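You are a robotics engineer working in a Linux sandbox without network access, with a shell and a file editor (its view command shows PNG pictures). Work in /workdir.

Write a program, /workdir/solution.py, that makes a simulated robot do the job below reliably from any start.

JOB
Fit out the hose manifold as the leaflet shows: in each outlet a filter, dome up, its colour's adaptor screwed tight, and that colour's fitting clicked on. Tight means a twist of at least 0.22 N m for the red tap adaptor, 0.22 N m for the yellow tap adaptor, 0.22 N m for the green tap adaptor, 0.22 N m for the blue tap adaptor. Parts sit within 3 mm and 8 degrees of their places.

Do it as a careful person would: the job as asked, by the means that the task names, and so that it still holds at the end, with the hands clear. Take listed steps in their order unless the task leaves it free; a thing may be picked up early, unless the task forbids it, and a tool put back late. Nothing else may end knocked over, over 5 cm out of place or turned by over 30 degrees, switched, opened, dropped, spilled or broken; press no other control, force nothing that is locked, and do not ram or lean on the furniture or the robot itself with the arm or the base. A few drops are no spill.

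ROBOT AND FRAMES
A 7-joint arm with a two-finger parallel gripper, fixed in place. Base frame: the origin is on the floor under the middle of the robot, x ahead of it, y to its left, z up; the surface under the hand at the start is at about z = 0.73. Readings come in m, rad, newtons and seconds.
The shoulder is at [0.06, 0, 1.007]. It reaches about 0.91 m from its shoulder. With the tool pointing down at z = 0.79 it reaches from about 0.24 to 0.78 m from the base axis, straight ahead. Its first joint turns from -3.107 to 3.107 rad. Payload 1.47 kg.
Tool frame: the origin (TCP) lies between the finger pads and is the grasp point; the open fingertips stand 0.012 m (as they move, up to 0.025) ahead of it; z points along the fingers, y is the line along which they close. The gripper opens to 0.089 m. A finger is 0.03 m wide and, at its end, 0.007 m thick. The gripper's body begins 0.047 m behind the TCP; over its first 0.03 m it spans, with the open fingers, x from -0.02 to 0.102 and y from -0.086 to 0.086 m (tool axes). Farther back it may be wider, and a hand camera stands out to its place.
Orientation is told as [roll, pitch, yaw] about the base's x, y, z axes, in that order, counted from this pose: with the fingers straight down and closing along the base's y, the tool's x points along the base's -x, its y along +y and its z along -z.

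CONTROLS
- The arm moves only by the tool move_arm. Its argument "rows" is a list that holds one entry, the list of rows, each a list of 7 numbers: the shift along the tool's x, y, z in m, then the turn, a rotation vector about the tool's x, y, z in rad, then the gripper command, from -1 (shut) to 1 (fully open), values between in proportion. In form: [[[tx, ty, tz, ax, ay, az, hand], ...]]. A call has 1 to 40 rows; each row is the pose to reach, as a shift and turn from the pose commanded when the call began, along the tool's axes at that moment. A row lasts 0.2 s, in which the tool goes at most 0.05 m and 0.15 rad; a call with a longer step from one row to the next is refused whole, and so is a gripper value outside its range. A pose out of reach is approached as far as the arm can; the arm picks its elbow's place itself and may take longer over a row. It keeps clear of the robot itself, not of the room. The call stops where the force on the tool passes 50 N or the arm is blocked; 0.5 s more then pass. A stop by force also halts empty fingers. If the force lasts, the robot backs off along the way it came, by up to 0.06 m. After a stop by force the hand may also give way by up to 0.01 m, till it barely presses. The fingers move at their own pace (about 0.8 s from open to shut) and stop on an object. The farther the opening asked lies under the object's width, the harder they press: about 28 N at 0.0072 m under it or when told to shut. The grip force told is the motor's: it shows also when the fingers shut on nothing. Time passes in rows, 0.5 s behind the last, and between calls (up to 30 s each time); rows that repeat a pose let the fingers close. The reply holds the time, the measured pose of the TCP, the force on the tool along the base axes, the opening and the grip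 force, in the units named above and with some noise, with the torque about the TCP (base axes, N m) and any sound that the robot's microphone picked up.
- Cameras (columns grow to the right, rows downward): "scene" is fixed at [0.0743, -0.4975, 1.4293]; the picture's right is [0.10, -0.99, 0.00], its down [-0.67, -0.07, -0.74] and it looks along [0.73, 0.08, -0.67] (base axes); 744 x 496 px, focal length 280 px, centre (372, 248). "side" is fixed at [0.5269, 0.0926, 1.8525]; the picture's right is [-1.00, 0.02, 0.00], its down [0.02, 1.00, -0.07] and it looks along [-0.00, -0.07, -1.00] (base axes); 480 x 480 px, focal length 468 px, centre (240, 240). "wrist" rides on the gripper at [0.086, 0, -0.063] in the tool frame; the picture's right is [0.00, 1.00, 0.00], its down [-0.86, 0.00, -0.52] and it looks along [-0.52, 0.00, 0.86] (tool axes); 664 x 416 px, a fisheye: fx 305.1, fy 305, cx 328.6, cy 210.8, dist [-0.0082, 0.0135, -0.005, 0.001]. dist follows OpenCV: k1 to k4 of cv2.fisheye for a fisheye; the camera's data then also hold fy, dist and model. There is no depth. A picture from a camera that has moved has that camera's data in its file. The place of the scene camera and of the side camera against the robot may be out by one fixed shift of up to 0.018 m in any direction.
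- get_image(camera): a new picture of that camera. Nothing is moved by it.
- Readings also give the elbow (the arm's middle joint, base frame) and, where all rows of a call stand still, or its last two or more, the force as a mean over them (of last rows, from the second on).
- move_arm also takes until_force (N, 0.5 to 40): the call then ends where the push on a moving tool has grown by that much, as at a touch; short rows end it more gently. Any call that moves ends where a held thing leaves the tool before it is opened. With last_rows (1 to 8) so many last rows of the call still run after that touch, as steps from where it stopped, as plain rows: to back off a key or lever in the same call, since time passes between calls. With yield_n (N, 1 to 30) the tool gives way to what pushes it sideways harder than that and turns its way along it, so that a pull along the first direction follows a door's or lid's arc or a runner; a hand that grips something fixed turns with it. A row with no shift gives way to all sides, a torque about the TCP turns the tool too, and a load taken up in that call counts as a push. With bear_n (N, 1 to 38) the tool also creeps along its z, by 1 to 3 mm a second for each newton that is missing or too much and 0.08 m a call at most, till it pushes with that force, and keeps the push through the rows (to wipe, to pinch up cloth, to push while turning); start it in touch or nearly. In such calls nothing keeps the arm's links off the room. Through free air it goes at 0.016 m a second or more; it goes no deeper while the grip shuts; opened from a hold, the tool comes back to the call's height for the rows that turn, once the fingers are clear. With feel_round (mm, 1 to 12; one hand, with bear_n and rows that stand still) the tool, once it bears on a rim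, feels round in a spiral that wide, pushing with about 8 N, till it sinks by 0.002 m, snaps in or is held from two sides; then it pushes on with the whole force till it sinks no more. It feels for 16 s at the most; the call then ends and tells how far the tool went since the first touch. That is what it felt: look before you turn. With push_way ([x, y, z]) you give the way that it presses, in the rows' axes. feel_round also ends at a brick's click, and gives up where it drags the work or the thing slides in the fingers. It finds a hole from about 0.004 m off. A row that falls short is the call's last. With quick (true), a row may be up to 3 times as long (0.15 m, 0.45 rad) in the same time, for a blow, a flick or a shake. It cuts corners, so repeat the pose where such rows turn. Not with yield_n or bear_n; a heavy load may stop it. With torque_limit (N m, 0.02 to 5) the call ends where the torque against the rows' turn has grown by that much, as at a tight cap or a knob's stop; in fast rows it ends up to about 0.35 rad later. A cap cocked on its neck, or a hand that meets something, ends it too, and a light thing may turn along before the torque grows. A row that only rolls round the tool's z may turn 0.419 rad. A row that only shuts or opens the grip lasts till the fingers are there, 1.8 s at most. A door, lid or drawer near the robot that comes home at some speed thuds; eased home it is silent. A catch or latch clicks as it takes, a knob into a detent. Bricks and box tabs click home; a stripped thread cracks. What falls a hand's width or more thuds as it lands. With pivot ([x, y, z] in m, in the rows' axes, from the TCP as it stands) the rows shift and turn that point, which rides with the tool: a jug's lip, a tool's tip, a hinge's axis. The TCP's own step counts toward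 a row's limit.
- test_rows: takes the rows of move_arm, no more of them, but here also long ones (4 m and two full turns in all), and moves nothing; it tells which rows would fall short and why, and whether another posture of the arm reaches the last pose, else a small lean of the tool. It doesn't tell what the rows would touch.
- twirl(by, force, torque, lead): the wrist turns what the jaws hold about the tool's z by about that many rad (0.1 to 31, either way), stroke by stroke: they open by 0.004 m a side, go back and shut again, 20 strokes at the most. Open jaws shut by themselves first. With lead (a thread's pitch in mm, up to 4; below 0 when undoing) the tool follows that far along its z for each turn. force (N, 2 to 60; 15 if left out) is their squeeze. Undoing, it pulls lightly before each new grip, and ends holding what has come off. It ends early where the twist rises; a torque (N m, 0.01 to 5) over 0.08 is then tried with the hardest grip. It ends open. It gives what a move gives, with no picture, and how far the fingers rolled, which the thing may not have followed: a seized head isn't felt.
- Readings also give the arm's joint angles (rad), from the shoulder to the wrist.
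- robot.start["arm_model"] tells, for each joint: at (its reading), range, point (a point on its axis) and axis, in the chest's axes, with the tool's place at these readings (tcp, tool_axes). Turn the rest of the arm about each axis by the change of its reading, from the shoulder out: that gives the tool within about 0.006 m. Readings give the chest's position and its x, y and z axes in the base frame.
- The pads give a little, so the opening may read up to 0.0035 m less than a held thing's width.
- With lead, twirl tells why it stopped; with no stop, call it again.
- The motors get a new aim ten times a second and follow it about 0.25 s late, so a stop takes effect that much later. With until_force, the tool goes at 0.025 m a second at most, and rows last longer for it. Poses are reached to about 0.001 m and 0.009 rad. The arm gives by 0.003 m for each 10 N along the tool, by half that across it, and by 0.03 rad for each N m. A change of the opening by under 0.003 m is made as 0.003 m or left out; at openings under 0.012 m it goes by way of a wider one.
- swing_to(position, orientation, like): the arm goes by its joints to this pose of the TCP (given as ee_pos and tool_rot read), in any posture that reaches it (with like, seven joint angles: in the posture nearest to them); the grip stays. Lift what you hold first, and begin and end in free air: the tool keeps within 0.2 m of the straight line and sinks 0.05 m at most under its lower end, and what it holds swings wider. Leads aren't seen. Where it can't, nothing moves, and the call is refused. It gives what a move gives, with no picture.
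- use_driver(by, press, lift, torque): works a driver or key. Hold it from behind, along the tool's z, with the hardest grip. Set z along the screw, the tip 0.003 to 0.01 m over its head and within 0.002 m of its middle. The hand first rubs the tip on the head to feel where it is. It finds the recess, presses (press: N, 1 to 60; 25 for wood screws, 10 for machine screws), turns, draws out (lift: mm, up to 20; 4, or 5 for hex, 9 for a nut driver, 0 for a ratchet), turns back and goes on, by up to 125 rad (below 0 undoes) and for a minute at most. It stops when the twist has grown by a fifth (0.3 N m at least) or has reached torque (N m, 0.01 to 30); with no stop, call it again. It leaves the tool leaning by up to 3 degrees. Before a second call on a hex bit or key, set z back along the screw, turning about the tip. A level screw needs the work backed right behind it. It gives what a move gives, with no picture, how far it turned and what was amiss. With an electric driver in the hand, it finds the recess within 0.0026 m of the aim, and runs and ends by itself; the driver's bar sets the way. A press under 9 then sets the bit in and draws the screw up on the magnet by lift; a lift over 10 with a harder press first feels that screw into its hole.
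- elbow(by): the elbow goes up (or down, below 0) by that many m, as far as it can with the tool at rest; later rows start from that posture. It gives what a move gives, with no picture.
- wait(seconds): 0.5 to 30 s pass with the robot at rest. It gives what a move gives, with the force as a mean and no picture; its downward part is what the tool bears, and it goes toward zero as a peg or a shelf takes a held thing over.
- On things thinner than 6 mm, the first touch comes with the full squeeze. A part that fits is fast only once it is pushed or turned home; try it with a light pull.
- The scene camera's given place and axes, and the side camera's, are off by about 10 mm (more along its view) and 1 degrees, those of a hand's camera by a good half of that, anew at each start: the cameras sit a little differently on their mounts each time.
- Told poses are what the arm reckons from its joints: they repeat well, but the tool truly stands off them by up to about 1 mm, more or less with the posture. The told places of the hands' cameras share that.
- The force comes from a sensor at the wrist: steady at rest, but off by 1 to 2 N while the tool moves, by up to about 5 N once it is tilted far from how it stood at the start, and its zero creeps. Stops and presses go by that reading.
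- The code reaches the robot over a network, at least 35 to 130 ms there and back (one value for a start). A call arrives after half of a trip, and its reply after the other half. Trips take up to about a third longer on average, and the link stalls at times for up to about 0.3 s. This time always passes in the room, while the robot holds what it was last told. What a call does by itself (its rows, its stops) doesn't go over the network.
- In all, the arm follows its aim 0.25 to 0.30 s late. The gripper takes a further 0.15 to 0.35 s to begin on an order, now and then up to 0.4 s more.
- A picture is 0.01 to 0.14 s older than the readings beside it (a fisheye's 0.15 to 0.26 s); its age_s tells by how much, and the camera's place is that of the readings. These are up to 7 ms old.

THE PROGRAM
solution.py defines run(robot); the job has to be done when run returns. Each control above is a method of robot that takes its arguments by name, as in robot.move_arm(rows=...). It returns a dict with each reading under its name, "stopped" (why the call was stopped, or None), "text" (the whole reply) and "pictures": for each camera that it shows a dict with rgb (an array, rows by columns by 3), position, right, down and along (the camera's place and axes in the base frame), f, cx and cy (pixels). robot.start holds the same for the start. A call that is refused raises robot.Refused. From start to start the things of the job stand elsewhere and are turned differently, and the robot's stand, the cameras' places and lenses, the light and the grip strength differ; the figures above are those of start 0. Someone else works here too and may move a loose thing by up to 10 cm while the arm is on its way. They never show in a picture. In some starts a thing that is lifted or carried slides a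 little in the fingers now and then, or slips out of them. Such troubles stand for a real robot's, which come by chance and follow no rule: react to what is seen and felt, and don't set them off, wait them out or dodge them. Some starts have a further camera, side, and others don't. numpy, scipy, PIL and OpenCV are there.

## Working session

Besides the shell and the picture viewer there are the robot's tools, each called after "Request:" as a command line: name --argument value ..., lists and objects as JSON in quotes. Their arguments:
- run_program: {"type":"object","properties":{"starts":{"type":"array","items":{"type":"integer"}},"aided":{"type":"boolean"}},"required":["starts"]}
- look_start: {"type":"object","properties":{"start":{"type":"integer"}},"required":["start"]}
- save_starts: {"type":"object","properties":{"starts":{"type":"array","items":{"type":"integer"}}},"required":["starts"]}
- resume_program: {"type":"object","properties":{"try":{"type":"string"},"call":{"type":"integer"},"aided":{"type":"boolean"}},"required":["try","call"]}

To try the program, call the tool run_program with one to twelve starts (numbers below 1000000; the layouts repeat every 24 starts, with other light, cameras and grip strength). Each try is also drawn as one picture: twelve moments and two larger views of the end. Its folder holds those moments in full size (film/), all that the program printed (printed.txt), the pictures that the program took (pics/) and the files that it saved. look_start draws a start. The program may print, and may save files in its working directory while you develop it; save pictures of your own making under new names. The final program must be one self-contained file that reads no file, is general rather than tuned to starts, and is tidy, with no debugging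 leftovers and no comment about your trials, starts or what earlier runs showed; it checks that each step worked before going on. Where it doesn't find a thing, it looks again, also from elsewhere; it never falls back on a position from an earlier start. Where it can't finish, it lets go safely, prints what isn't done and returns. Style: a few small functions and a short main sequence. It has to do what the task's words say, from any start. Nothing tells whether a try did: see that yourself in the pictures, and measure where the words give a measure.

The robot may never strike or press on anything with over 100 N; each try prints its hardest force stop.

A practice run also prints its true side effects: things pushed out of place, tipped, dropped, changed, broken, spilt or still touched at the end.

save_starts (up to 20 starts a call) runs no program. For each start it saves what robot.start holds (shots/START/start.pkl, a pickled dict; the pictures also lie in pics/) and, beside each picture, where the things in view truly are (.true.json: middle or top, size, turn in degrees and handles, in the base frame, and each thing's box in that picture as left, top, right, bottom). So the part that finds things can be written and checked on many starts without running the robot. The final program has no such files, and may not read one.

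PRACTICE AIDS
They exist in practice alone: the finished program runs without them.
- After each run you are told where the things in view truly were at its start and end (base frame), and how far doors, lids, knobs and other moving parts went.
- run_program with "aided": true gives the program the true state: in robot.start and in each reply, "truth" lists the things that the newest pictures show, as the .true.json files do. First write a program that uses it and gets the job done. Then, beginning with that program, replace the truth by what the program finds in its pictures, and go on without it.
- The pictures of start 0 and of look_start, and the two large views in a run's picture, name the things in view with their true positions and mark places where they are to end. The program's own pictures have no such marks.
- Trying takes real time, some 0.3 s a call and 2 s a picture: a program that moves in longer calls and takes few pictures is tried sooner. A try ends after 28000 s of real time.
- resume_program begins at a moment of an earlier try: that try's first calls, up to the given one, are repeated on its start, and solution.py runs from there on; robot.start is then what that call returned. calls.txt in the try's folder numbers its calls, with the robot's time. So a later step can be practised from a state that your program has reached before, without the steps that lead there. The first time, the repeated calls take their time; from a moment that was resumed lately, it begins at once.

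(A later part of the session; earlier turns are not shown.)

View /workdir/v/a.png

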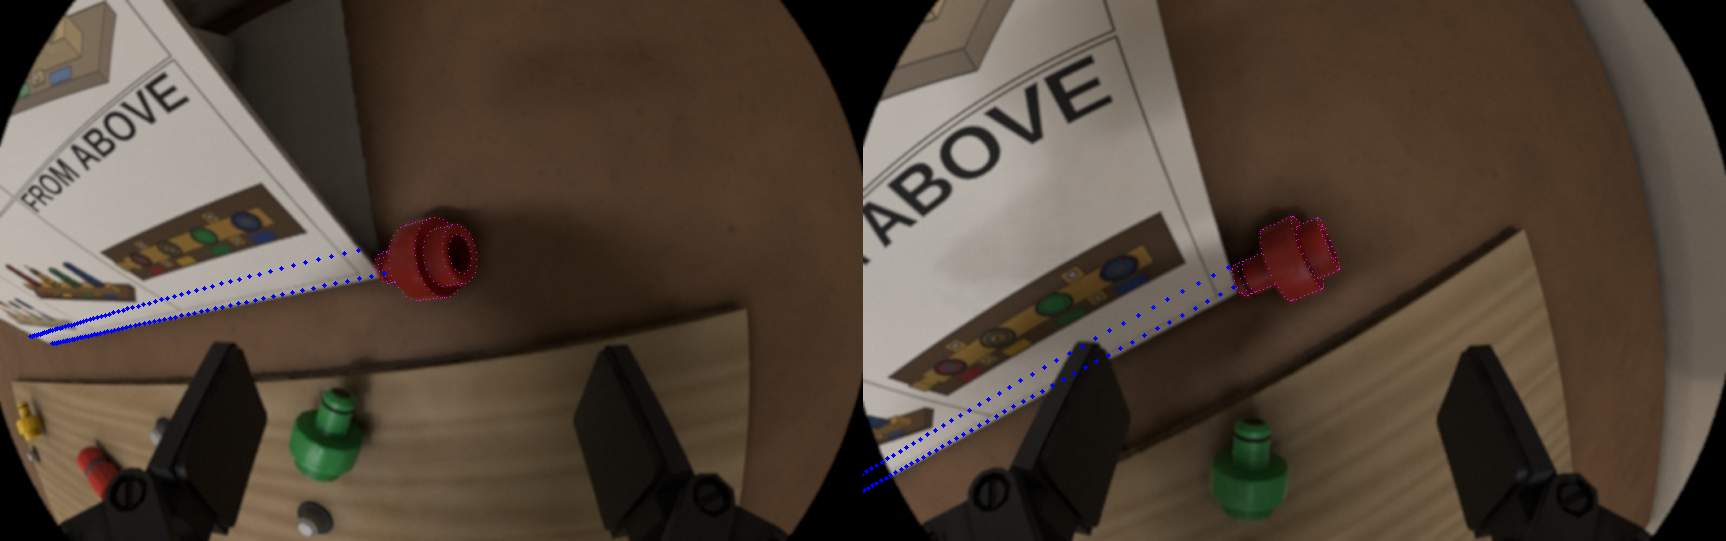

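```bash
cd /workdir && ls && wc -l src/*.py && cat src/a_shapes.py
```

```text
base.py
build.sh
dev.py
dev_hook.py
e.py
ed.py
exp1.py
exp2.py
exp3.py
exp4.py
exp5.py
exp6.py
exp7.py
fit1.py
fit2.py
geo.py
lg.sh
lib.py
m0.npy
pics
runs
shots
solution.py
src
start0
t1.py
t2.py
t3.py
t4.py
t5.py
t6.py
t7.py
t8.py
t9.py
v
vis.py
  289 src/a_shapes.py
  165 src/b_arm.py
  399 src/c_vision.py
  213 src/d_plan.py
  320 src/e_job.py
  186 src/f_fit.py
 1572 total
"""Fit out the hose manifold: four filters, then four tap adaptors, then four fittings.

The hand camera is calibrated on the manifold, and everything is located by fitting its outline to
the pictures. Parts that lie on their side or far away are first stood up within easy reach.
Lengths are in metres, angles in radians.
"""
from collections import namedtuple

import cv2
import numpy as np
from scipy.optimize import least_squares
from scipy.spatial.transform import Rotation

# ---------------------------------------------------------------- shapes

UP = np.array([0.0, 0.0, 1.0])
TABLE_Z = 0.73
BOARD_SIZE = np.array([0.8, 0.32, 0.012])
LEAFLET_SIZE, LEAFLET_LEAN = np.array([0.15, 0.42, 0.3]), 0.4
COLOURS = ("red", "yellow", "green", "blue")

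# The manifold's frame lies under its plate, midway between the outlets; x runs from red to blue.
OUTLET_X = dict(zip(COLOURS, (-0.105, -0.035, 0.035, 0.105)))
PLATE_SIZE = np.array([0.324, 0.09, 0.016])
TAG_Y, TAG_Z, TAG_HALF = -0.033, 0.0165, (0.016, 0.009)
BAR_WIDTH, BAR_TOP = 0.032, 0.047
SEAT_Z, RIM_Z = 0.046, 0.058
HOLE_R, BORE_R, RIM_R = 0.0077, 0.0143, 0.018

# A part is a stack of sections (from, to, lower radius, upper radius, is grey) and is held by one of them.
# Its profile and its marks are circles (height, radius). Fitted, its foot is at `home` on the manifold.
Kind = namedtuple("Kind", "name sections grip length profile marks home tips")


def make_kind(name, sections, grip, marks, home, tips):
    """All in millimetres; `tips` is how far above the foot the fingertips hold it for fitting."""
    sections = [(*(np.array(s[:4]) / 1000), s[4]) for s in sections]
    profile = np.array(list(dict.fromkeys(c for h0, h1, r0, r1, _ in sections for c in ((h0, r0), (h1, r1)))))
    return Kind(name, sections, sections[grip], profile[-1, 0], profile, np.array(marks) / 1000, home / 1000, tips / 1000)


SLEEVE, SOCKET = [(0, 24, 15.7, 15.7, False), (24, 31, 13.3, 13.3, True)], [(0, 9.6)]
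FILTER = make_kind("filter", [(0, 1.8, 12.4, 12.4, False), (1.8, 12.1, 7.1, 7.1, True), (12.1, 14.9, 7.1, 4.5, True)], 1, [], 46, 5.5)
ADAPTOR = make_kind("adaptor", [(0, 10, 12.6, 12.6, False), (10, 25, 17.6, 17.6, False), (25, 44.5, 7.8, 7.8, False),
                                (44.5, 46.5, 7.8, 5.6, False)], 1, [(0, 8.2), (39.5, 7.8), (41.7, 7.8), (46.5, 4.8)], 48.5, 13)
COUPLER = make_kind("coupler", SLEEVE + [(31, 48.5, 14.1, 14.1, False), (48.5, 50, 14.1, 12.4, False)],
                    0, SOCKET + [(50, 8.1)], 76, 6)
REDUCER = make_kind("reducer", SLEEVE + [(31, 35, 8, 8, False), (35, 37.5, 8, 3.4, False), (37.5, 52, 3.4, 3.4, False)],
                    0, SOCKET, 76, 6)
END_STOP = make_kind("end stop", [(0, 27, 15.8, 15.8, False), (27, 31.5, 15.8, 12, False)], 0, SOCKET, 76, 6)
FITTING = dict(zip(COLOURS, (COUPLER, REDUCER, END_STOP, COUPLER)))


class Trouble(Exception):
    """A step did not work out."""


def unit(v):
    v = np.asarray(v, float)
    return v / np.maximum(np.linalg.norm(v, axis=-1, keepdims=True), 1e-12)


def rot(vector):
    return Rotation.from_rotvec(vector).as_matrix()


def rotvec(matrix):
    return Rotation.from_matrix(matrix).as_rotvec()


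def yawed(angle):
    return rot(np.multiply.outer(angle, UP))


def bearing(vector):
    return np.arctan2(vector[1], vector[0])


def angle_between(a, b):
    return np.arccos(np.clip(np.sum(unit(a) * unit(b), -1), -1, 1))


def turn_onto(a, b):
    """The shortest rotation that takes direction a to direction b."""
    return rot(unit(np.cross(a, b) + [1e-9, 0, 0]) * angle_between(a, b)[..., None])


def grid(*ranges):
    return np.stack(np.meshgrid(*ranges, indexing="ij"), -1).reshape(-1, len(ranges))


def circle(radius, z, count):
    """Points on a level circle round the z axis, and their tangents."""
    a = np.linspace(0, 2 * np.pi, count, endpoint=False)
    return np.c_[radius * np.cos(a), radius * np.sin(a), 0 * a + z], np.c_[-np.sin(a), np.cos(a), 0 * a]


def rectangle(middle, half, step):
    """Points on the sides of a level rectangle, and their tangents."""
    pieces = []
    for k in (0, 1):
        along, across = np.eye(3)[k], np.eye(3)[1 - k]
        t, side = grid(np.linspace(-0.8, 0.8, int(2 * half[k] / step)) * half[k], [-half[1 - k], half[1 - k]]).T
        pieces.append((middle + np.outer(t, along) + np.outer(side, across), np.tile(along, (len(t), 1))))
    return joined(pieces)


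def joined(pieces):
    return tuple(np.concatenate(column) for column in zip(*pieces))


def outside_by(excess):
    """Signed distance to a solid, from how far a point exceeds each of its extents."""
    return np.linalg.norm(np.maximum(excess, 0), axis=-1) + np.minimum(excess.max(-1), 0)


def box_distance(points, middle, size):
    return outside_by(np.abs(points - middle) - np.asarray(size) / 2)


def cylinder_distance(points, radius, z0, z1):
    return outside_by(np.stack([np.hypot(points[..., 0], points[..., 1]) - radius,
                                np.abs(points[..., 2] - (z0 + z1) / 2) - (z1 - z0) / 2], -1))


class Body:
    """A rigid thing with its origin p and axes R in the base frame."""

    def __init__(self, p, R):
        self.p, self.R = np.array(p, float), np.array(R, float)

    def local(self, points):
        return (points - self.p) @ self.R

    def world(self, points):
        return np.asarray(points) @ self.R.T + self.p

    @property
    def axis(self):
        return self.R[:, 2]

    def hides(self, points, eye):
        """Which of these points (own frame) the body itself hides from the eye."""
        steps = np.arange(0.001, 0.07, 0.0012)[:, None]
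        return self.contains(points[:, None] + unit(eye - points)[:, None] * steps).any(1)


class Board(Body):
    """Its origin is the middle of its top."""

    def outline(self, eye):
        return rectangle(np.zeros(3), BOARD_SIZE / 2, 0.012)

    def distance(self, points):
        return box_distance(self.local(points), -UP * BOARD_SIZE / 2, BOARD_SIZE)

    def inset(self, points):
        """How far inside the board's edge the points are, seen from above."""
        return -outside_by(np.abs(self.local(points)[..., :2]) - BOARD_SIZE[:2] / 2)


class Leaflet(Body):
    """Its origin is the middle of its front foot edge; x points into it, z up its face."""

    def __init__(self, p, R, width):
        super().__init__(p, R)
        self.size = np.array([LEAFLET_SIZE[0], width, LEAFLET_SIZE[2]])

    def distance(self, points):
        return box_distance(self.local(points), self.size * [0.5, 0, 0.5], self.size)

    def hulls(self):
        return [self.world(grid([0, 0.05], np.linspace(-0.5, 0.5, 9) * self.size[1], [0, self.size[2]]))]


class Manifold(Body):
    """The parts fitted to it are given in its own frame."""

    def __init__(self, p, R, fitted=()):
        super().__init__(p, R)
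        self.fitted = list(fitted)

    def home(self, kind, colour):
        """A part of that kind as it sits in that outlet, in the manifold's frame."""
        middle = [OUTLET_X[colour], 0, kind.home + kind.length / 2]
        return Part(kind, "black" if kind is FILTER else colour, middle, UP)

    def top(self, x):
        return max([RIM_Z] + [part.p[2] - part.base[2] for part in self.fitted if abs(part.p[0] - x) < 0.02])

    def contains(self, points):
        solid = box_distance(points, UP * BAR_TOP / 2, [0.27, BAR_WIDTH, BAR_TOP]) < 0
        for x in OUTLET_X.values():
            r, z = np.hypot(points[..., 0] - x, points[..., 1]), points[..., 2]
            solid |= (r < RIM_R - 0.0005) & (z < RIM_Z - 0.001)
            solid &= ~((r < BORE_R) & (z > SEAT_Z - 0.002))
        for part in self.fitted:
            solid |= part.contains(part.local(points))
        return solid

    def outline(self, eye):
        pieces = []
        for x in OUTLET_X.values():
            pieces.append(rectangle(np.array([x, TAG_Y, TAG_Z]), TAG_HALF, 0.003))
            rings = [circle(BORE_R, RIM_Z - 0.0007, 16), circle(RIM_R - 0.0002, RIM_Z - 0.0007, 16), circle(HOLE_R, SEAT_Z, 24)]
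            shown = 3 if self.top(x) == RIM_Z else 2 if self.top(x) < RIM_Z + 0.01 else 0
            pieces += [(points + [x, 0, 0], tangents) for points, tangents in rings[:shown]]
        for part in self.fitted:
            if part.kind is not FILTER:
                points, tangents = part.outline(part.local(eye))
                pieces.append((part.world(points[::3]), tangents[::3] @ part.R.T))
        points, tangents = joined(pieces)
        seen = ~self.hides(points, eye)
        return points[seen], tangents[seen]

    def distance(self, points):
        points = self.local(points)
        solids = [box_distance(points, UP * PLATE_SIZE / 2, PLATE_SIZE),
                  box_distance(points, [-0.015, 0, BAR_TOP / 2], [0.3, BAR_WIDTH, BAR_TOP])]
        solids += [cylinder_distance(points - [x, 0, 0], RIM_R, 0, self.top(x)) for x in OUTLET_X.values()]
        return np.min(solids, 0)

    def hulls(self):
        """Sets of points whose convex hulls cover it."""
        hulls = [grid([x, x + 0.081], [-0.046, 0.046], [0, 0.017]) for x in (-0.162, -0.081, 0, 0.081)]
        hulls += [grid([x, x + 0.077], [-0.02, 0.02], [0, BAR_TOP + 0.002]) for x in (-0.17, -0.093, -0.016, 0.061)]
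        hulls += [np.vstack([circle(0.021, z, 10)[0] for z in (0.02, self.top(x) + 0.002)]) + [x, 0, 0]
                  for x in OUTLET_X.values()]
        return [self.world(hull) for hull in hulls]


class Part(Body):
    """Its origin is midway along its axis, which points to the end that is uppermost once fitted."""

    def __init__(self, kind, colour, p, axis):
        super().__init__(p, turn_onto(UP, axis))
        self.kind, self.colour = kind, colour
        self.base = -UP * kind.length / 2

    def __str__(self):
        return self.kind.name if self.kind is FILTER else f"{self.colour} {self.kind.name}"

    def at(self, p, axis):
        return Part(self.kind, self.colour, p, axis)

    def seen_from(self, frame):
        """This part in the frame's own coordinates."""
        return self.at(frame.local(self.p), self.axis @ frame.R)

    def carried_by(self, frame):
        """This part, given in the frame's coordinates, in the base frame."""
        return self.at(frame.world(self.p), frame.R @ self.axis)

    @property
    def foot(self):
        return self.world(self.base)

    def hulls(self):
        return [self.world(np.vstack([circle(r, h, 24)[0] for h, r in self.kind.profile]) + self.base)]

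    def depth(self, axis):
        """How far the part reaches below its middle with its axis that way."""
        h, r = self.kind.profile.T
        return np.max(r * np.hypot(axis[0], axis[1]) - (h + self.base[2]) * axis[2])

    def contains(self, points):
        h, r = self.kind.profile.T
        radius = np.interp(points[..., 2] - self.base[2], h + 1e-8 * np.arange(len(h)), r, left=0, right=0)
        return np.hypot(points[..., 0], points[..., 1]) < radius - 0.0002

    def outline(self, eye):
        pieces = [circle(r, h, max(10, int(r * 2000))) for h, r in [*self.kind.profile, *self.kind.marks]]
        x, y, z = eye - self.base
        for h0, h1, r0, r1, _ in self.kind.sections:
            slope = (r1 - r0) / (h1 - h0)
            cosine = (r0 + slope * (z - h0)) / max(np.hypot(x, y), 1e-6)
            if abs(cosine) < 1:
                h, a = grid(np.arange(h0 + 0.001, h1, 0.002), np.arctan2(y, x) + np.arccos(cosine) * np.array([-1, 1])).T
                out = np.c_[np.cos(a), np.sin(a), 0 * a]
                pieces.append((out * (r0 + slope * (h - h0))[:, None] + np.outer(h, UP), out * slope + UP))
        points, tangents = joined(pieces)
        seen = ~self.hides(points + self.base, eye)
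        return points[seen] + self.base, tangents[seen]

    def distance(self, points):
        points = self.local(points) - self.base
        return np.min([cylinder_distance(points, r0, h0, h1) for h0, h1, r0, _, _ in self.kind.sections], 0)
```

```bash
cd /workdir && cat src/b_arm.py
```

```text
# ---------------------------------------------------------------- arm and gripper

TOOL_DOWN = np.diag([-1.0, 1.0, -1.0])
FULL_OPENING = 0.089
PAD_HALF_WIDTH, PAD_LENGTH = 0.015, 0.038
CAMERA_AT, CAMERA_SIGHT = np.array([0.086, 0.0, -0.063]), unit([-0.52, 0.0, 0.86])


def fingertip(opening):
    """How far the fingertips stand ahead of the TCP; they swing on links."""
    return np.sqrt(0.055 ** 2 - (opening / 2 - 0.009) ** 2) - 0.0299


def tool_axes(heading, lean=0.0, roll=0.0):
    """Fingers down with the camera toward the heading; a lean lifts the camera's side."""
    return yawed(heading + np.pi) @ TOOL_DOWN @ rot([0, lean, 0]) @ rot([roll, 0, 0])


def hand_spheres(opening):
    """Rows of x, y, z, radius that cover the hand and wrist, in the tool frame."""
    tip, face = fingertip(opening), opening / 2
    side = [(x, face + outer * (0.007 + 0.15 * back), tip - back, 0.0)
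            for x, outer, back in grid([-0.015, -0.005, 0.005, 0.015], [0, 1], [0, 0.01, 0.025, 0.04])]
    side += [(0, face + 0.022, tip - 0.06, 0.022), (0, face / 2 + 0.03, -0.065, 0.026), (0, 0.025, -0.095, 0.04),
             (-0.016, 0.03, -0.051, 0.009), (-0.016, 0.01, -0.051, 0.009), (0.016, 0.02, -0.051, 0.009),
             (0.098, 0.014, -0.051, 0.009), (0.075, 0.014, -0.055, 0.012), (0.05, 0.01, -0.08, 0.025)]
    middle = [(0.097, 0, -0.08, 0.028)] + [(0, 0, -z, 0.052) for z in (0.13, 0.17, 0.21, 0.25, 0.29)]
    return np.vstack([side, np.array(side) * [1, -1, 1, 1], middle])


class Kinematics:
    """The arm's model, worked on many postures at once."""

    def __init__(self, start):
        model, axes, origin = start["arm_model"], np.array(start["chest axes"]), np.array(start["chest position"])
        self.at = np.array(model["at"])
        self.low, self.high = np.array(model["range"]).T
        self.points, self.axes = model["point"] @ axes + origin, unit(model["axis"] @ axes)
        self.tcp, self.tool = model["tcp"] @ axes + origin, rot(rotvec((model["tool_axes"] @ axes).T))
        self.shoulder = self.points[1]

    def forward(self, q):
        """TCP, tool axes, and a point on each joint's axis with that axis."""
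        R, shift, points, axes = np.tile(np.eye(3), (len(q), 1, 1)), 0.0, [], []
        for j in range(7):
            points.append(R @ self.points[j] + shift)
            axes.append(R @ self.axes[j])
            R = R @ rot(np.outer(q[:, j] - self.at[j], self.axes[j]))
            shift = points[-1] - R @ self.points[j]
        return R @ self.tcp + shift, R @ self.tool, np.stack(points, 1), np.stack(axes, 1)

    def solve(self, p, R, near=None):
        """Elbow-up postures for these poses, and which of them truly get there."""
        p, R = np.reshape(p, (-1, 3)), np.reshape(R, (-1, 3, 3))
        q = np.zeros((len(p), 7)) + ([0, 0.3, 0, 1.5, 0, 1.2, 0] if near is None else near)
        if near is None:
            wrist = p - 0.25 * R[:, :, 2] - self.shoulder
            q[:, 0] = np.arctan2(wrist[:, 1], wrist[:, 0])
            rest = self.forward(q)[1].transpose(0, 2, 1) @ R
            q[:, 6] = np.arctan2(rest[:, 1, 0] - rest[:, 0, 1], rest[:, 0, 0] + rest[:, 1, 1])
        for step in range(30):
            tcp, tool, points, axes = self.forward(q)
            error = np.hstack([p - tcp, 0.3 * rotvec(R @ tool.transpose(0, 2, 1))])[..., None]
            Jt = np.concatenate([np.cross(axes, tcp[:, None] - points), 0.3 * axes], 2)
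            J, pull = Jt.transpose(0, 2, 1), (q * [0, 0, -0.3, 0, -0.05, 0, 0] * (step < 22))[..., None]
            change = (pull + Jt @ np.linalg.solve(J @ Jt + 2e-4 * np.eye(6), error - J @ pull))[..., 0]
            q = q + change / np.maximum(1, 2 * np.abs(change).max(1, keepdims=True))
            q[:, 6] = (q[:, 6] + np.pi) % (2 * np.pi) - np.pi
            q[:, :6] = np.clip(q[:, :6], np.maximum(self.low + 0.12, [-9, -9, -9, 0.62, -9, -9, -9])[:6], self.high[:6] - 0.15)
        return q, (np.linalg.norm(error[..., 0], axis=1) < 0.001) & (np.abs(q[:, 6]) < self.high[6] - 0.15)

    def arm_spheres(self, q):
        """Middles and radii of spheres that cover the forearm."""
        _, _, points, axes = self.forward(q)
        elbow, wrist = points[:, 3], points[:, 5]
        middles = [wrist + side * axes[:, 5] for side in (-0.04, 0.04)]
        middles += [wrist + share * (elbow - wrist) for share in (0.2, 0.45, 0.7, 1.0)]
        return np.stack(middles, 1), np.array([0.06, 0.06, 0.08, 0.085, 0.085, 0.08])


class Arm:
    """Moves in the base frame, with the newest readings."""

    def __init__(self, robot):
        self.robot, self.reply = robot, robot.start
        self.model = Kinematics(robot.start)
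        self.aim, self.asked = self.tool, FULL_OPENING
        self.held, self.heard = None, ""
        self.mount, self.balance = np.zeros(6), np.ones(3, np.float32)

    def call(self, control, aim=None, **arguments):
        """Runs a control and keeps track of the commanded pose, which the next rows count from."""
        try:
            self.reply = getattr(self.robot, control)(**arguments)
        except self.robot.Refused as refusal:
            raise Trouble(f"{control} was refused: {refusal}") from None
        self.heard += str(self.reply.get("heard", ""))
        aim = aim or self.aim
        there = np.linalg.norm(aim.p - self.p) < 0.0015 and np.linalg.norm(rotvec(aim.R.T @ self.R)) < 0.01
        self.aim = aim if there and not self.reply["stopped"] else self.tool
        return self.reply

    @property
    def p(self):
        return np.array(self.reply["ee_pos"])

    @property
    def R(self):
        return Rotation.from_euler("xyz", self.reply["tool_rot"]).as_matrix() @ TOOL_DOWN

    @property
    def tool(self):
        return Body(self.p, self.R)

    @property
    def q(self):
        return np.array(self.reply["joint angles"])

    @property
    def opening(self):
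        return self.reply["gripper_width"]

    @property
    def gripping(self):
        return self.reply["finger_force"] > 2 and self.opening > self.asked + 0.001

    def rows(self, steps, **options):
        """Runs steps of shift and turn in the tool's axes; tells why they were stopped, if so."""
        hand = float(np.clip(2 * self.asked / FULL_OPENING - 1, -1, 1))
        aim = Body(self.aim.world(steps[-1][:3]), self.aim.R @ rot(steps[-1][3:]))
        return self.call("move_arm", aim, rows=[[[*map(float, s), hand] for s in steps]], **options)["stopped"]

    def move(self, p, R=None, step=0.025, turn=0.1, **options):
        """Goes straight to the pose; tells why it was stopped, if so."""
        way = np.r_[self.aim.local(p), np.zeros(3) if R is None else rotvec(self.aim.R.T @ R)]
        count = min(40, 1 + int(max(np.linalg.norm(way[:3]) / step, np.linalg.norm(way[3:]) / turn)))
        return self.rows([way * k / count for k in range(1, count + 1)], **options)

    def swing(self, q):
        """Goes to the posture by the joints; where that is refused, row by row along the same way."""
        p, R = self.model.forward(np.linspace(self.q, q, 61)[1:])[:2]
        angles = Rotation.from_matrix(R[-1] @ TOOL_DOWN).as_euler("xyz")
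        try:
            pose = dict(position=p[-1].tolist(), orientation=angles.tolist(), like=q.tolist())
            return self.call("swing_to", Body(p[-1], R[-1]), **pose)["stopped"]
        except Trouble:
            log('REFUSED', self.q, q)
            halves = (slice(0, 30), slice(30, 60))
            stops = (self.rows(np.c_[self.aim.local(p[k]), rotvec(self.aim.R.T @ R[k])]) for k in halves)
            return next(filter(None, stops), None)

    def grip(self, opening):
        self.asked = opening
        self.rows([np.zeros(6)] * 2)

    def force(self):
        """The force on the tool at rest."""
        return np.array(self.call("wait", seconds=0.5)["mean force"])

    def look(self):
        self.force()
        picture = self.robot.get_image(camera="wrist")["pictures"]["wrist"]
        return View(picture, self.mount, self.balance, self.tool, self.opening)
```

```bash
cd /workdir && cat src/d_plan.py
```

```text
# ---------------------------------------------------------------- planning

HOVER = 0.06
Grasp = namedtuple("Grasp", "p R way q opening")
Landing = namedtuple("Landing", "part R q")


class Scene:
    """Where everything is thought to be."""

    def __init__(self, board, manifold, leaflet, ends):
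        self.board, self.manifold, self.leaflet, self.ends = board, manifold, leaflet, ends
        self.parts = []
        self.reserved = []
        self.unchecked = None

    def floor(self, points):
        return self.board.p[2] - BOARD_SIZE[2] * (self.board.inset(points) < 0.002)

    def ground_distance(self, points):
        return np.minimum(points[..., 2] - self.board.p[2] + BOARD_SIZE[2], self.board.distance(points))

    def gap(self, part):
        """By how much the part floats over the ground or sinks into it."""
        points = part.hulls()[0]
        return abs(np.min(points[:, 2] - self.floor(points)))

    def clearance(self, points, radii, skip=None, headroom=0.002):
        """The room, up to 0.03, that each set of spheres has beyond a small safety margin."""
        radii = np.broadcast_to(radii, points.shape[:-1])
        y = points[..., 1]
        room = np.min([self.ground_distance(points) - headroom, self.leaflet.distance(points) - 0.006,
                       y - self.ends[0] - 0.02, self.ends[1] - y - 0.02], 0) - radii
        for body in [self.manifold, *self.reserved, *(part for part in self.parts if part is not skip)]:
            extent = 0.06 if isinstance(body, Part) else 0.22
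            near = np.linalg.norm(points - body.p, axis=-1) < extent + radii
            room[near] = np.minimum(room[near], body.distance(points[near]) - radii[near] - 0.003)
        return np.minimum(room.min(-1), 0.03)

    def hand_room(self, p, R, opening, skip=None, held=None, headroom=0.002):
        spheres = hand_spheres(opening)
        if held is not None:
            spheres = np.vstack([spheres, np.c_[held.hulls()[0][::3], np.zeros(8 * len(held.kind.profile))]])
        return self.clearance(spheres[:, :3] @ R.swapaxes(-1, -2) + p[..., None, :], spheres[:, 3], skip, headroom)

    def spots(self, part):
        """Level, free places within easy reach where the part could be put down."""
        points = grid(self.board.p[0] + np.arange(-0.24, 0.1, 0.04), self.board.p[1] + np.arange(-0.36, 0.37, 0.04), [0])
        points[:, 2] = self.floor(points)
        free = np.abs(self.board.inset(points)) > 0.035
        free &= np.abs(np.hypot(points[:, 0], points[:, 1]) - 0.54) < 0.16
        for body in [self.manifold, *self.reserved, *(other for other in self.parts if other is not part)]:
            free &= body.distance(points + 0.015 * UP) > 0.06
        return points[free]


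def workable(scene, model, p, R, way, opening, skip=None, rise=HOVER):
    """For hand poses that are approached along `way`: postures, and a cost that is infinite if they won't do."""
    room = np.min([scene.hand_room(p + back * way, R, opening, skip) for back in (0, rise / 3, rise)], 0)
    q, cost = np.zeros((len(p), 7)), np.full(len(p), np.inf)
    free = np.flatnonzero(room > 0)
    if len(free):
        low, there = model.solve(p[free], R[free])
        q[free], above = model.solve((p + rise * way)[free], R[free])
        good = there & above & (np.abs(q[free] - low).max(1) < 0.6) & (scene.clearance(*model.arm_spheres(low), skip) > 0)
        strain = np.maximum(0, 0.9 - low[:, 3]) + 0.3 * np.maximum(0, np.abs(low[:, 6]) - 2.3) + np.maximum(0, -1.1 - low[:, 5])
        cost[free] = np.where(good, strain + 60 * np.maximum(0, 0.005 - room[free]), np.inf)
    return q, cost


def grip_width(kind):
    return 2 * kind.grip[2]


def pad_overlap(kind, slant, spots):
    """How well a pad holds with the part's base at these spots (x, z from the fingertip) and this slant."""
    along = np.array([np.sin(slant), -np.cos(slant)])
    line = spots[:, None] + np.outer(np.linspace(*kind.grip[:2], 12), along)
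    inside = -outside_by(np.abs(line - [0, -PAD_LENGTH / 2]) - [PAD_HALF_WIDTH, PAD_LENGTH / 2 - 0.0015])
    length = (inside > 0).mean(1) * (kind.grip[1] - kind.grip[0])
    quality = np.minimum(length / min(0.016, kind.grip[1] - kind.grip[0]), 1) + np.clip(inside.max(1) / 0.008, 0, 1)
    lowest = np.min((grid([-PAD_HALF_WIDTH, PAD_HALF_WIDTH], [0, -PAD_LENGTH]) - spots[:, None]) @ along, 1)
    return quality * (lowest > (0.004 if abs(slant) < 1.3 or kind is FILTER else -1))


def side_grasps(scene, model, part):
    """Grasps across the part, cheapest first. The slant is the angle from its axis to the hand's back."""
    kind, opening = part.kind, grip_width(part.kind) + (0.018 if part.kind is FILTER else 0.013)
    upper = unit(UP - part.axis * part.axis[2] + 1e-6 * part.R[:, 0])
    across = rot(np.outer(np.radians(np.arange(0, 360, 10)), part.axis)) @ np.cross(upper, part.axis)
    across = across[np.abs(across[:, 2]) < 0.55]
    tips = grid([-PAD_HALF_WIDTH, PAD_HALF_WIDTH], np.array([-1, 1]) * (opening / 2 + 0.007), [fingertip(opening - 0.008)])
    found = []
    for slant in np.radians(np.r_[-165:-70:15, -70:71:5, 75:166:15]):
        along = np.array([np.sin(slant), 0, -np.cos(slant)])
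        grips = grid(np.linspace(-0.014, 0.014, 15), [0], np.linspace(-0.02, 0.006, 14))
        bases = grips - along * np.mean(kind.grip[:2])
        quality = pad_overlap(kind, slant, bases[:, ::2]) - 10 * np.abs(grips[:, 0])
        middles = bases + along * kind.length / 2 + UP * fingertip(grip_width(kind))
        for y in across:
            R = np.c_[part.axis, y, np.cross(part.axis, y)] @ np.array([along, [0, 1, 0], np.cross(along, [0, 1, 0])])
            if R[2, 2] < -0.3:
                p = part.p - middles @ R.T
                score = quality * (scene.ground_distance(p[:, None] + tips @ R.T).min(1) > 0.003)
                if score.max() > 0.9:
                    found.append((p[score.argmax()], R, 2 - score.max() + 1.5 * abs(y[2]) + 0.5 * (1 + R[2, 2]), slant))
    if not found:
        return []
    p, R, cost, slants = map(np.array, zip(*found))
    way = unit(UP - R[:, :, 1] * R[:, 2:, 1] - 0.6 * R[:, :, 2])
    q, strain = workable(scene, model, p, R, way, opening, part)
    return [(cost[i] + strain[i], slants[i], Grasp(p[i], R[i], way[i], q[i], opening))
            for i in np.argsort(cost + strain) if np.isfinite(strain[i])]


def top_grasp(scene, model, part):
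    """A grasp straight down an upright part, as is needed to fit it, or None."""
    if part.axis[2] < np.cos(0.15):
        return None
    opening = grip_width(part.kind) + 0.02
    turns = np.radians(np.arange(-180, 180, 15))
    R = tool_axes(bearing(part.p) + turns)
    p = np.tile(part.foot + UP * (part.kind.tips + fingertip(grip_width(part.kind))), (len(R), 1))
    q, cost = workable(scene, model, p, R, UP, opening, part)
    best = np.argmin(cost + 0.1 * np.abs(turns))
    return Grasp(p[best], R[best], UP, q[best], opening) if np.isfinite(cost[best]) else None


def can_stand_up(scene, model, part, spots, headings):
    """Whether the part could be stood up if it lay at these spots with its foot toward these headings."""
    cost = 0.0
    for lean, height in ((0.96, 0.03), (-0.61, 0.036)):
        R = tool_axes(headings, lean)
        cost = cost + workable(scene, model, spots + UP * height, R, UP, 0.05, part)[1]
    return cost


def best_landing(scene, model, part, hand, tilt):
    """The best way to put the part down from a hand at this pose, with its axis that far from upright."""
    middle, along, opening = (part.p - hand.p) @ hand.R, part.axis @ hand.R, grip_width(part.kind) + 0.021
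    slant = np.arctan2(along[0], -along[2])
    spots = scene.spots(part)
    index, headings = grid(np.arange(len(spots)), np.radians(np.arange(-180, 180, 30))).T
    spots = spots[index.astype(int)]
    R = tool_axes(headings, slant - np.sign(slant) * tilt)
    axes = R @ along
    places = spots + UP * (part.depth(axes[0]) if len(axes) else 0)
    p = places - R @ middle
    cost = 1.5 * np.linalg.norm(spots - part.p, axis=1) + 1.5 * np.linalg.norm(spots - scene.manifold.p, axis=1)
    cost += 0.1 * np.linalg.norm(rotvec(R @ hand.R.T), axis=1) if len(R) else 0
    free = np.flatnonzero(scene.hand_room(p, R, opening, part) > 0)
    order = free[np.argsort(cost[free])]
    for batch in np.split(order, range(150, len(order), 150)) if len(order) else []:
        q, strain = workable(scene, model, p[batch], R[batch], UP, opening, part)
        if tilt > 1.3 and part.kind is not FILTER:
            strain += can_stand_up(scene, model, part, spots[batch], np.arctan2(-axes[batch, 1], -axes[batch, 0]))
        best = np.argmin(cost[batch] + strain)
        if np.isfinite(strain[best]):
            i = batch[best]
            return Landing(part.at(places[i], axes[i]), R[i], q[best])
    return None


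def plan_move(scene, model, part):
    """A grasp and a landing that leave the part upright in easy reach, or else lying ready for that."""
    options = side_grasps(scene, model, part)
    tilts = (0.0, 0.35, 0.7, 2.1) if part.kind is FILTER else (0.0, np.pi / 2)
    for worst in (1.6, np.inf):
        for tilt in tilts:
            tried = set()
            for cost, slant, grasp in options:
                lean = slant - np.sign(slant) * tilt
                if cost < worst and -0.65 < lean < 1.15 and slant not in tried and len(tried) < 6:
                    tried.add(slant)
                    landing = best_landing(scene, model, part, grasp, tilt)
                    if landing is not None:
                        return grasp, landing
    raise Trouble(f"no way to take the {part}")


def plan_landing(scene, model, held, hand):
    """Some way to put down the held part, upright if possible."""
    for tilt in (0.0, np.pi / 2, 0.3, 2.1, 0.7, 1.2, 2.6):
        landing = best_landing(scene, model, held.carried_by(hand), hand, tilt)
        if landing is not None:
            return landing
    raise Trouble(f"nowhere to put the {held}")


def plan_slide(scene):
    """The nearest pose with all outlets over the board (None if they are), and the parts in the way there."""
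    manifold = scene.manifold
    yaw, ends = bearing(manifold.R[:, 0]), grid([OUTLET_X["red"], OUTLET_X["blue"]], [0], [0])
    if scene.board.inset(manifold.world(ends)).min() > 0.012 and np.hypot(*manifold.world(ends).T[:2]).max() < 0.72:
        return None, []
    moves = grid(np.linspace(-0.04, 0.16, 21), np.linspace(-0.14, 0.14, 15), np.radians(np.linspace(-90, 90, 25)))
    outlets = ends @ yawed(yaw + moves[:, 2]).swapaxes(1, 2) + (manifold.p + moves * [1, 1, 0])[:, None]
    inset, reach = scene.board.inset(outlets).min(1), np.linalg.norm(outlets[..., :2], axis=2).max(1)
    cost = np.linalg.norm(moves * [1, 1, 0.12], axis=1) + 2 * np.maximum(0, 0.04 - inset) + 2 * np.maximum(0, reach - 0.66)
    moves, cost = (value[(inset > 0.022) & (reach < 0.71)] for value in (moves, cost))
    places = np.array([part.p for part in scene.parts]).reshape(-1, 3)
    radii = np.array([0.014 if part.kind is FILTER else 0.03 for part in scene.parts])
    room = np.ones((len(moves), len(places)))
    for share in np.linspace(0, 1, 9):
        offsets = (places - (manifold.p + share * moves * [1, 1, 0])[:, None]) @ yawed(yaw + share * moves[:, 2])
        gap = outside_by(np.abs(offsets[..., :2]) - PLATE_SIZE[:2] / 2) - radii
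        allowed = np.minimum(gap - 0.002, 0.008) if share == 0 else allowed
        room = np.minimum(room, gap - allowed)
    best = np.argmin(cost + np.sum(room < 0, 1) + np.sum(np.maximum(0, 0.025 - gap), 1))
    target = Manifold([*(manifold.p[:2] + moves[best, :2]), scene.board.p[2]], yawed(yaw + moves[best, 2]))
    return target, [part for part, left in zip(scene.parts, room[best]) if left < 0]
```

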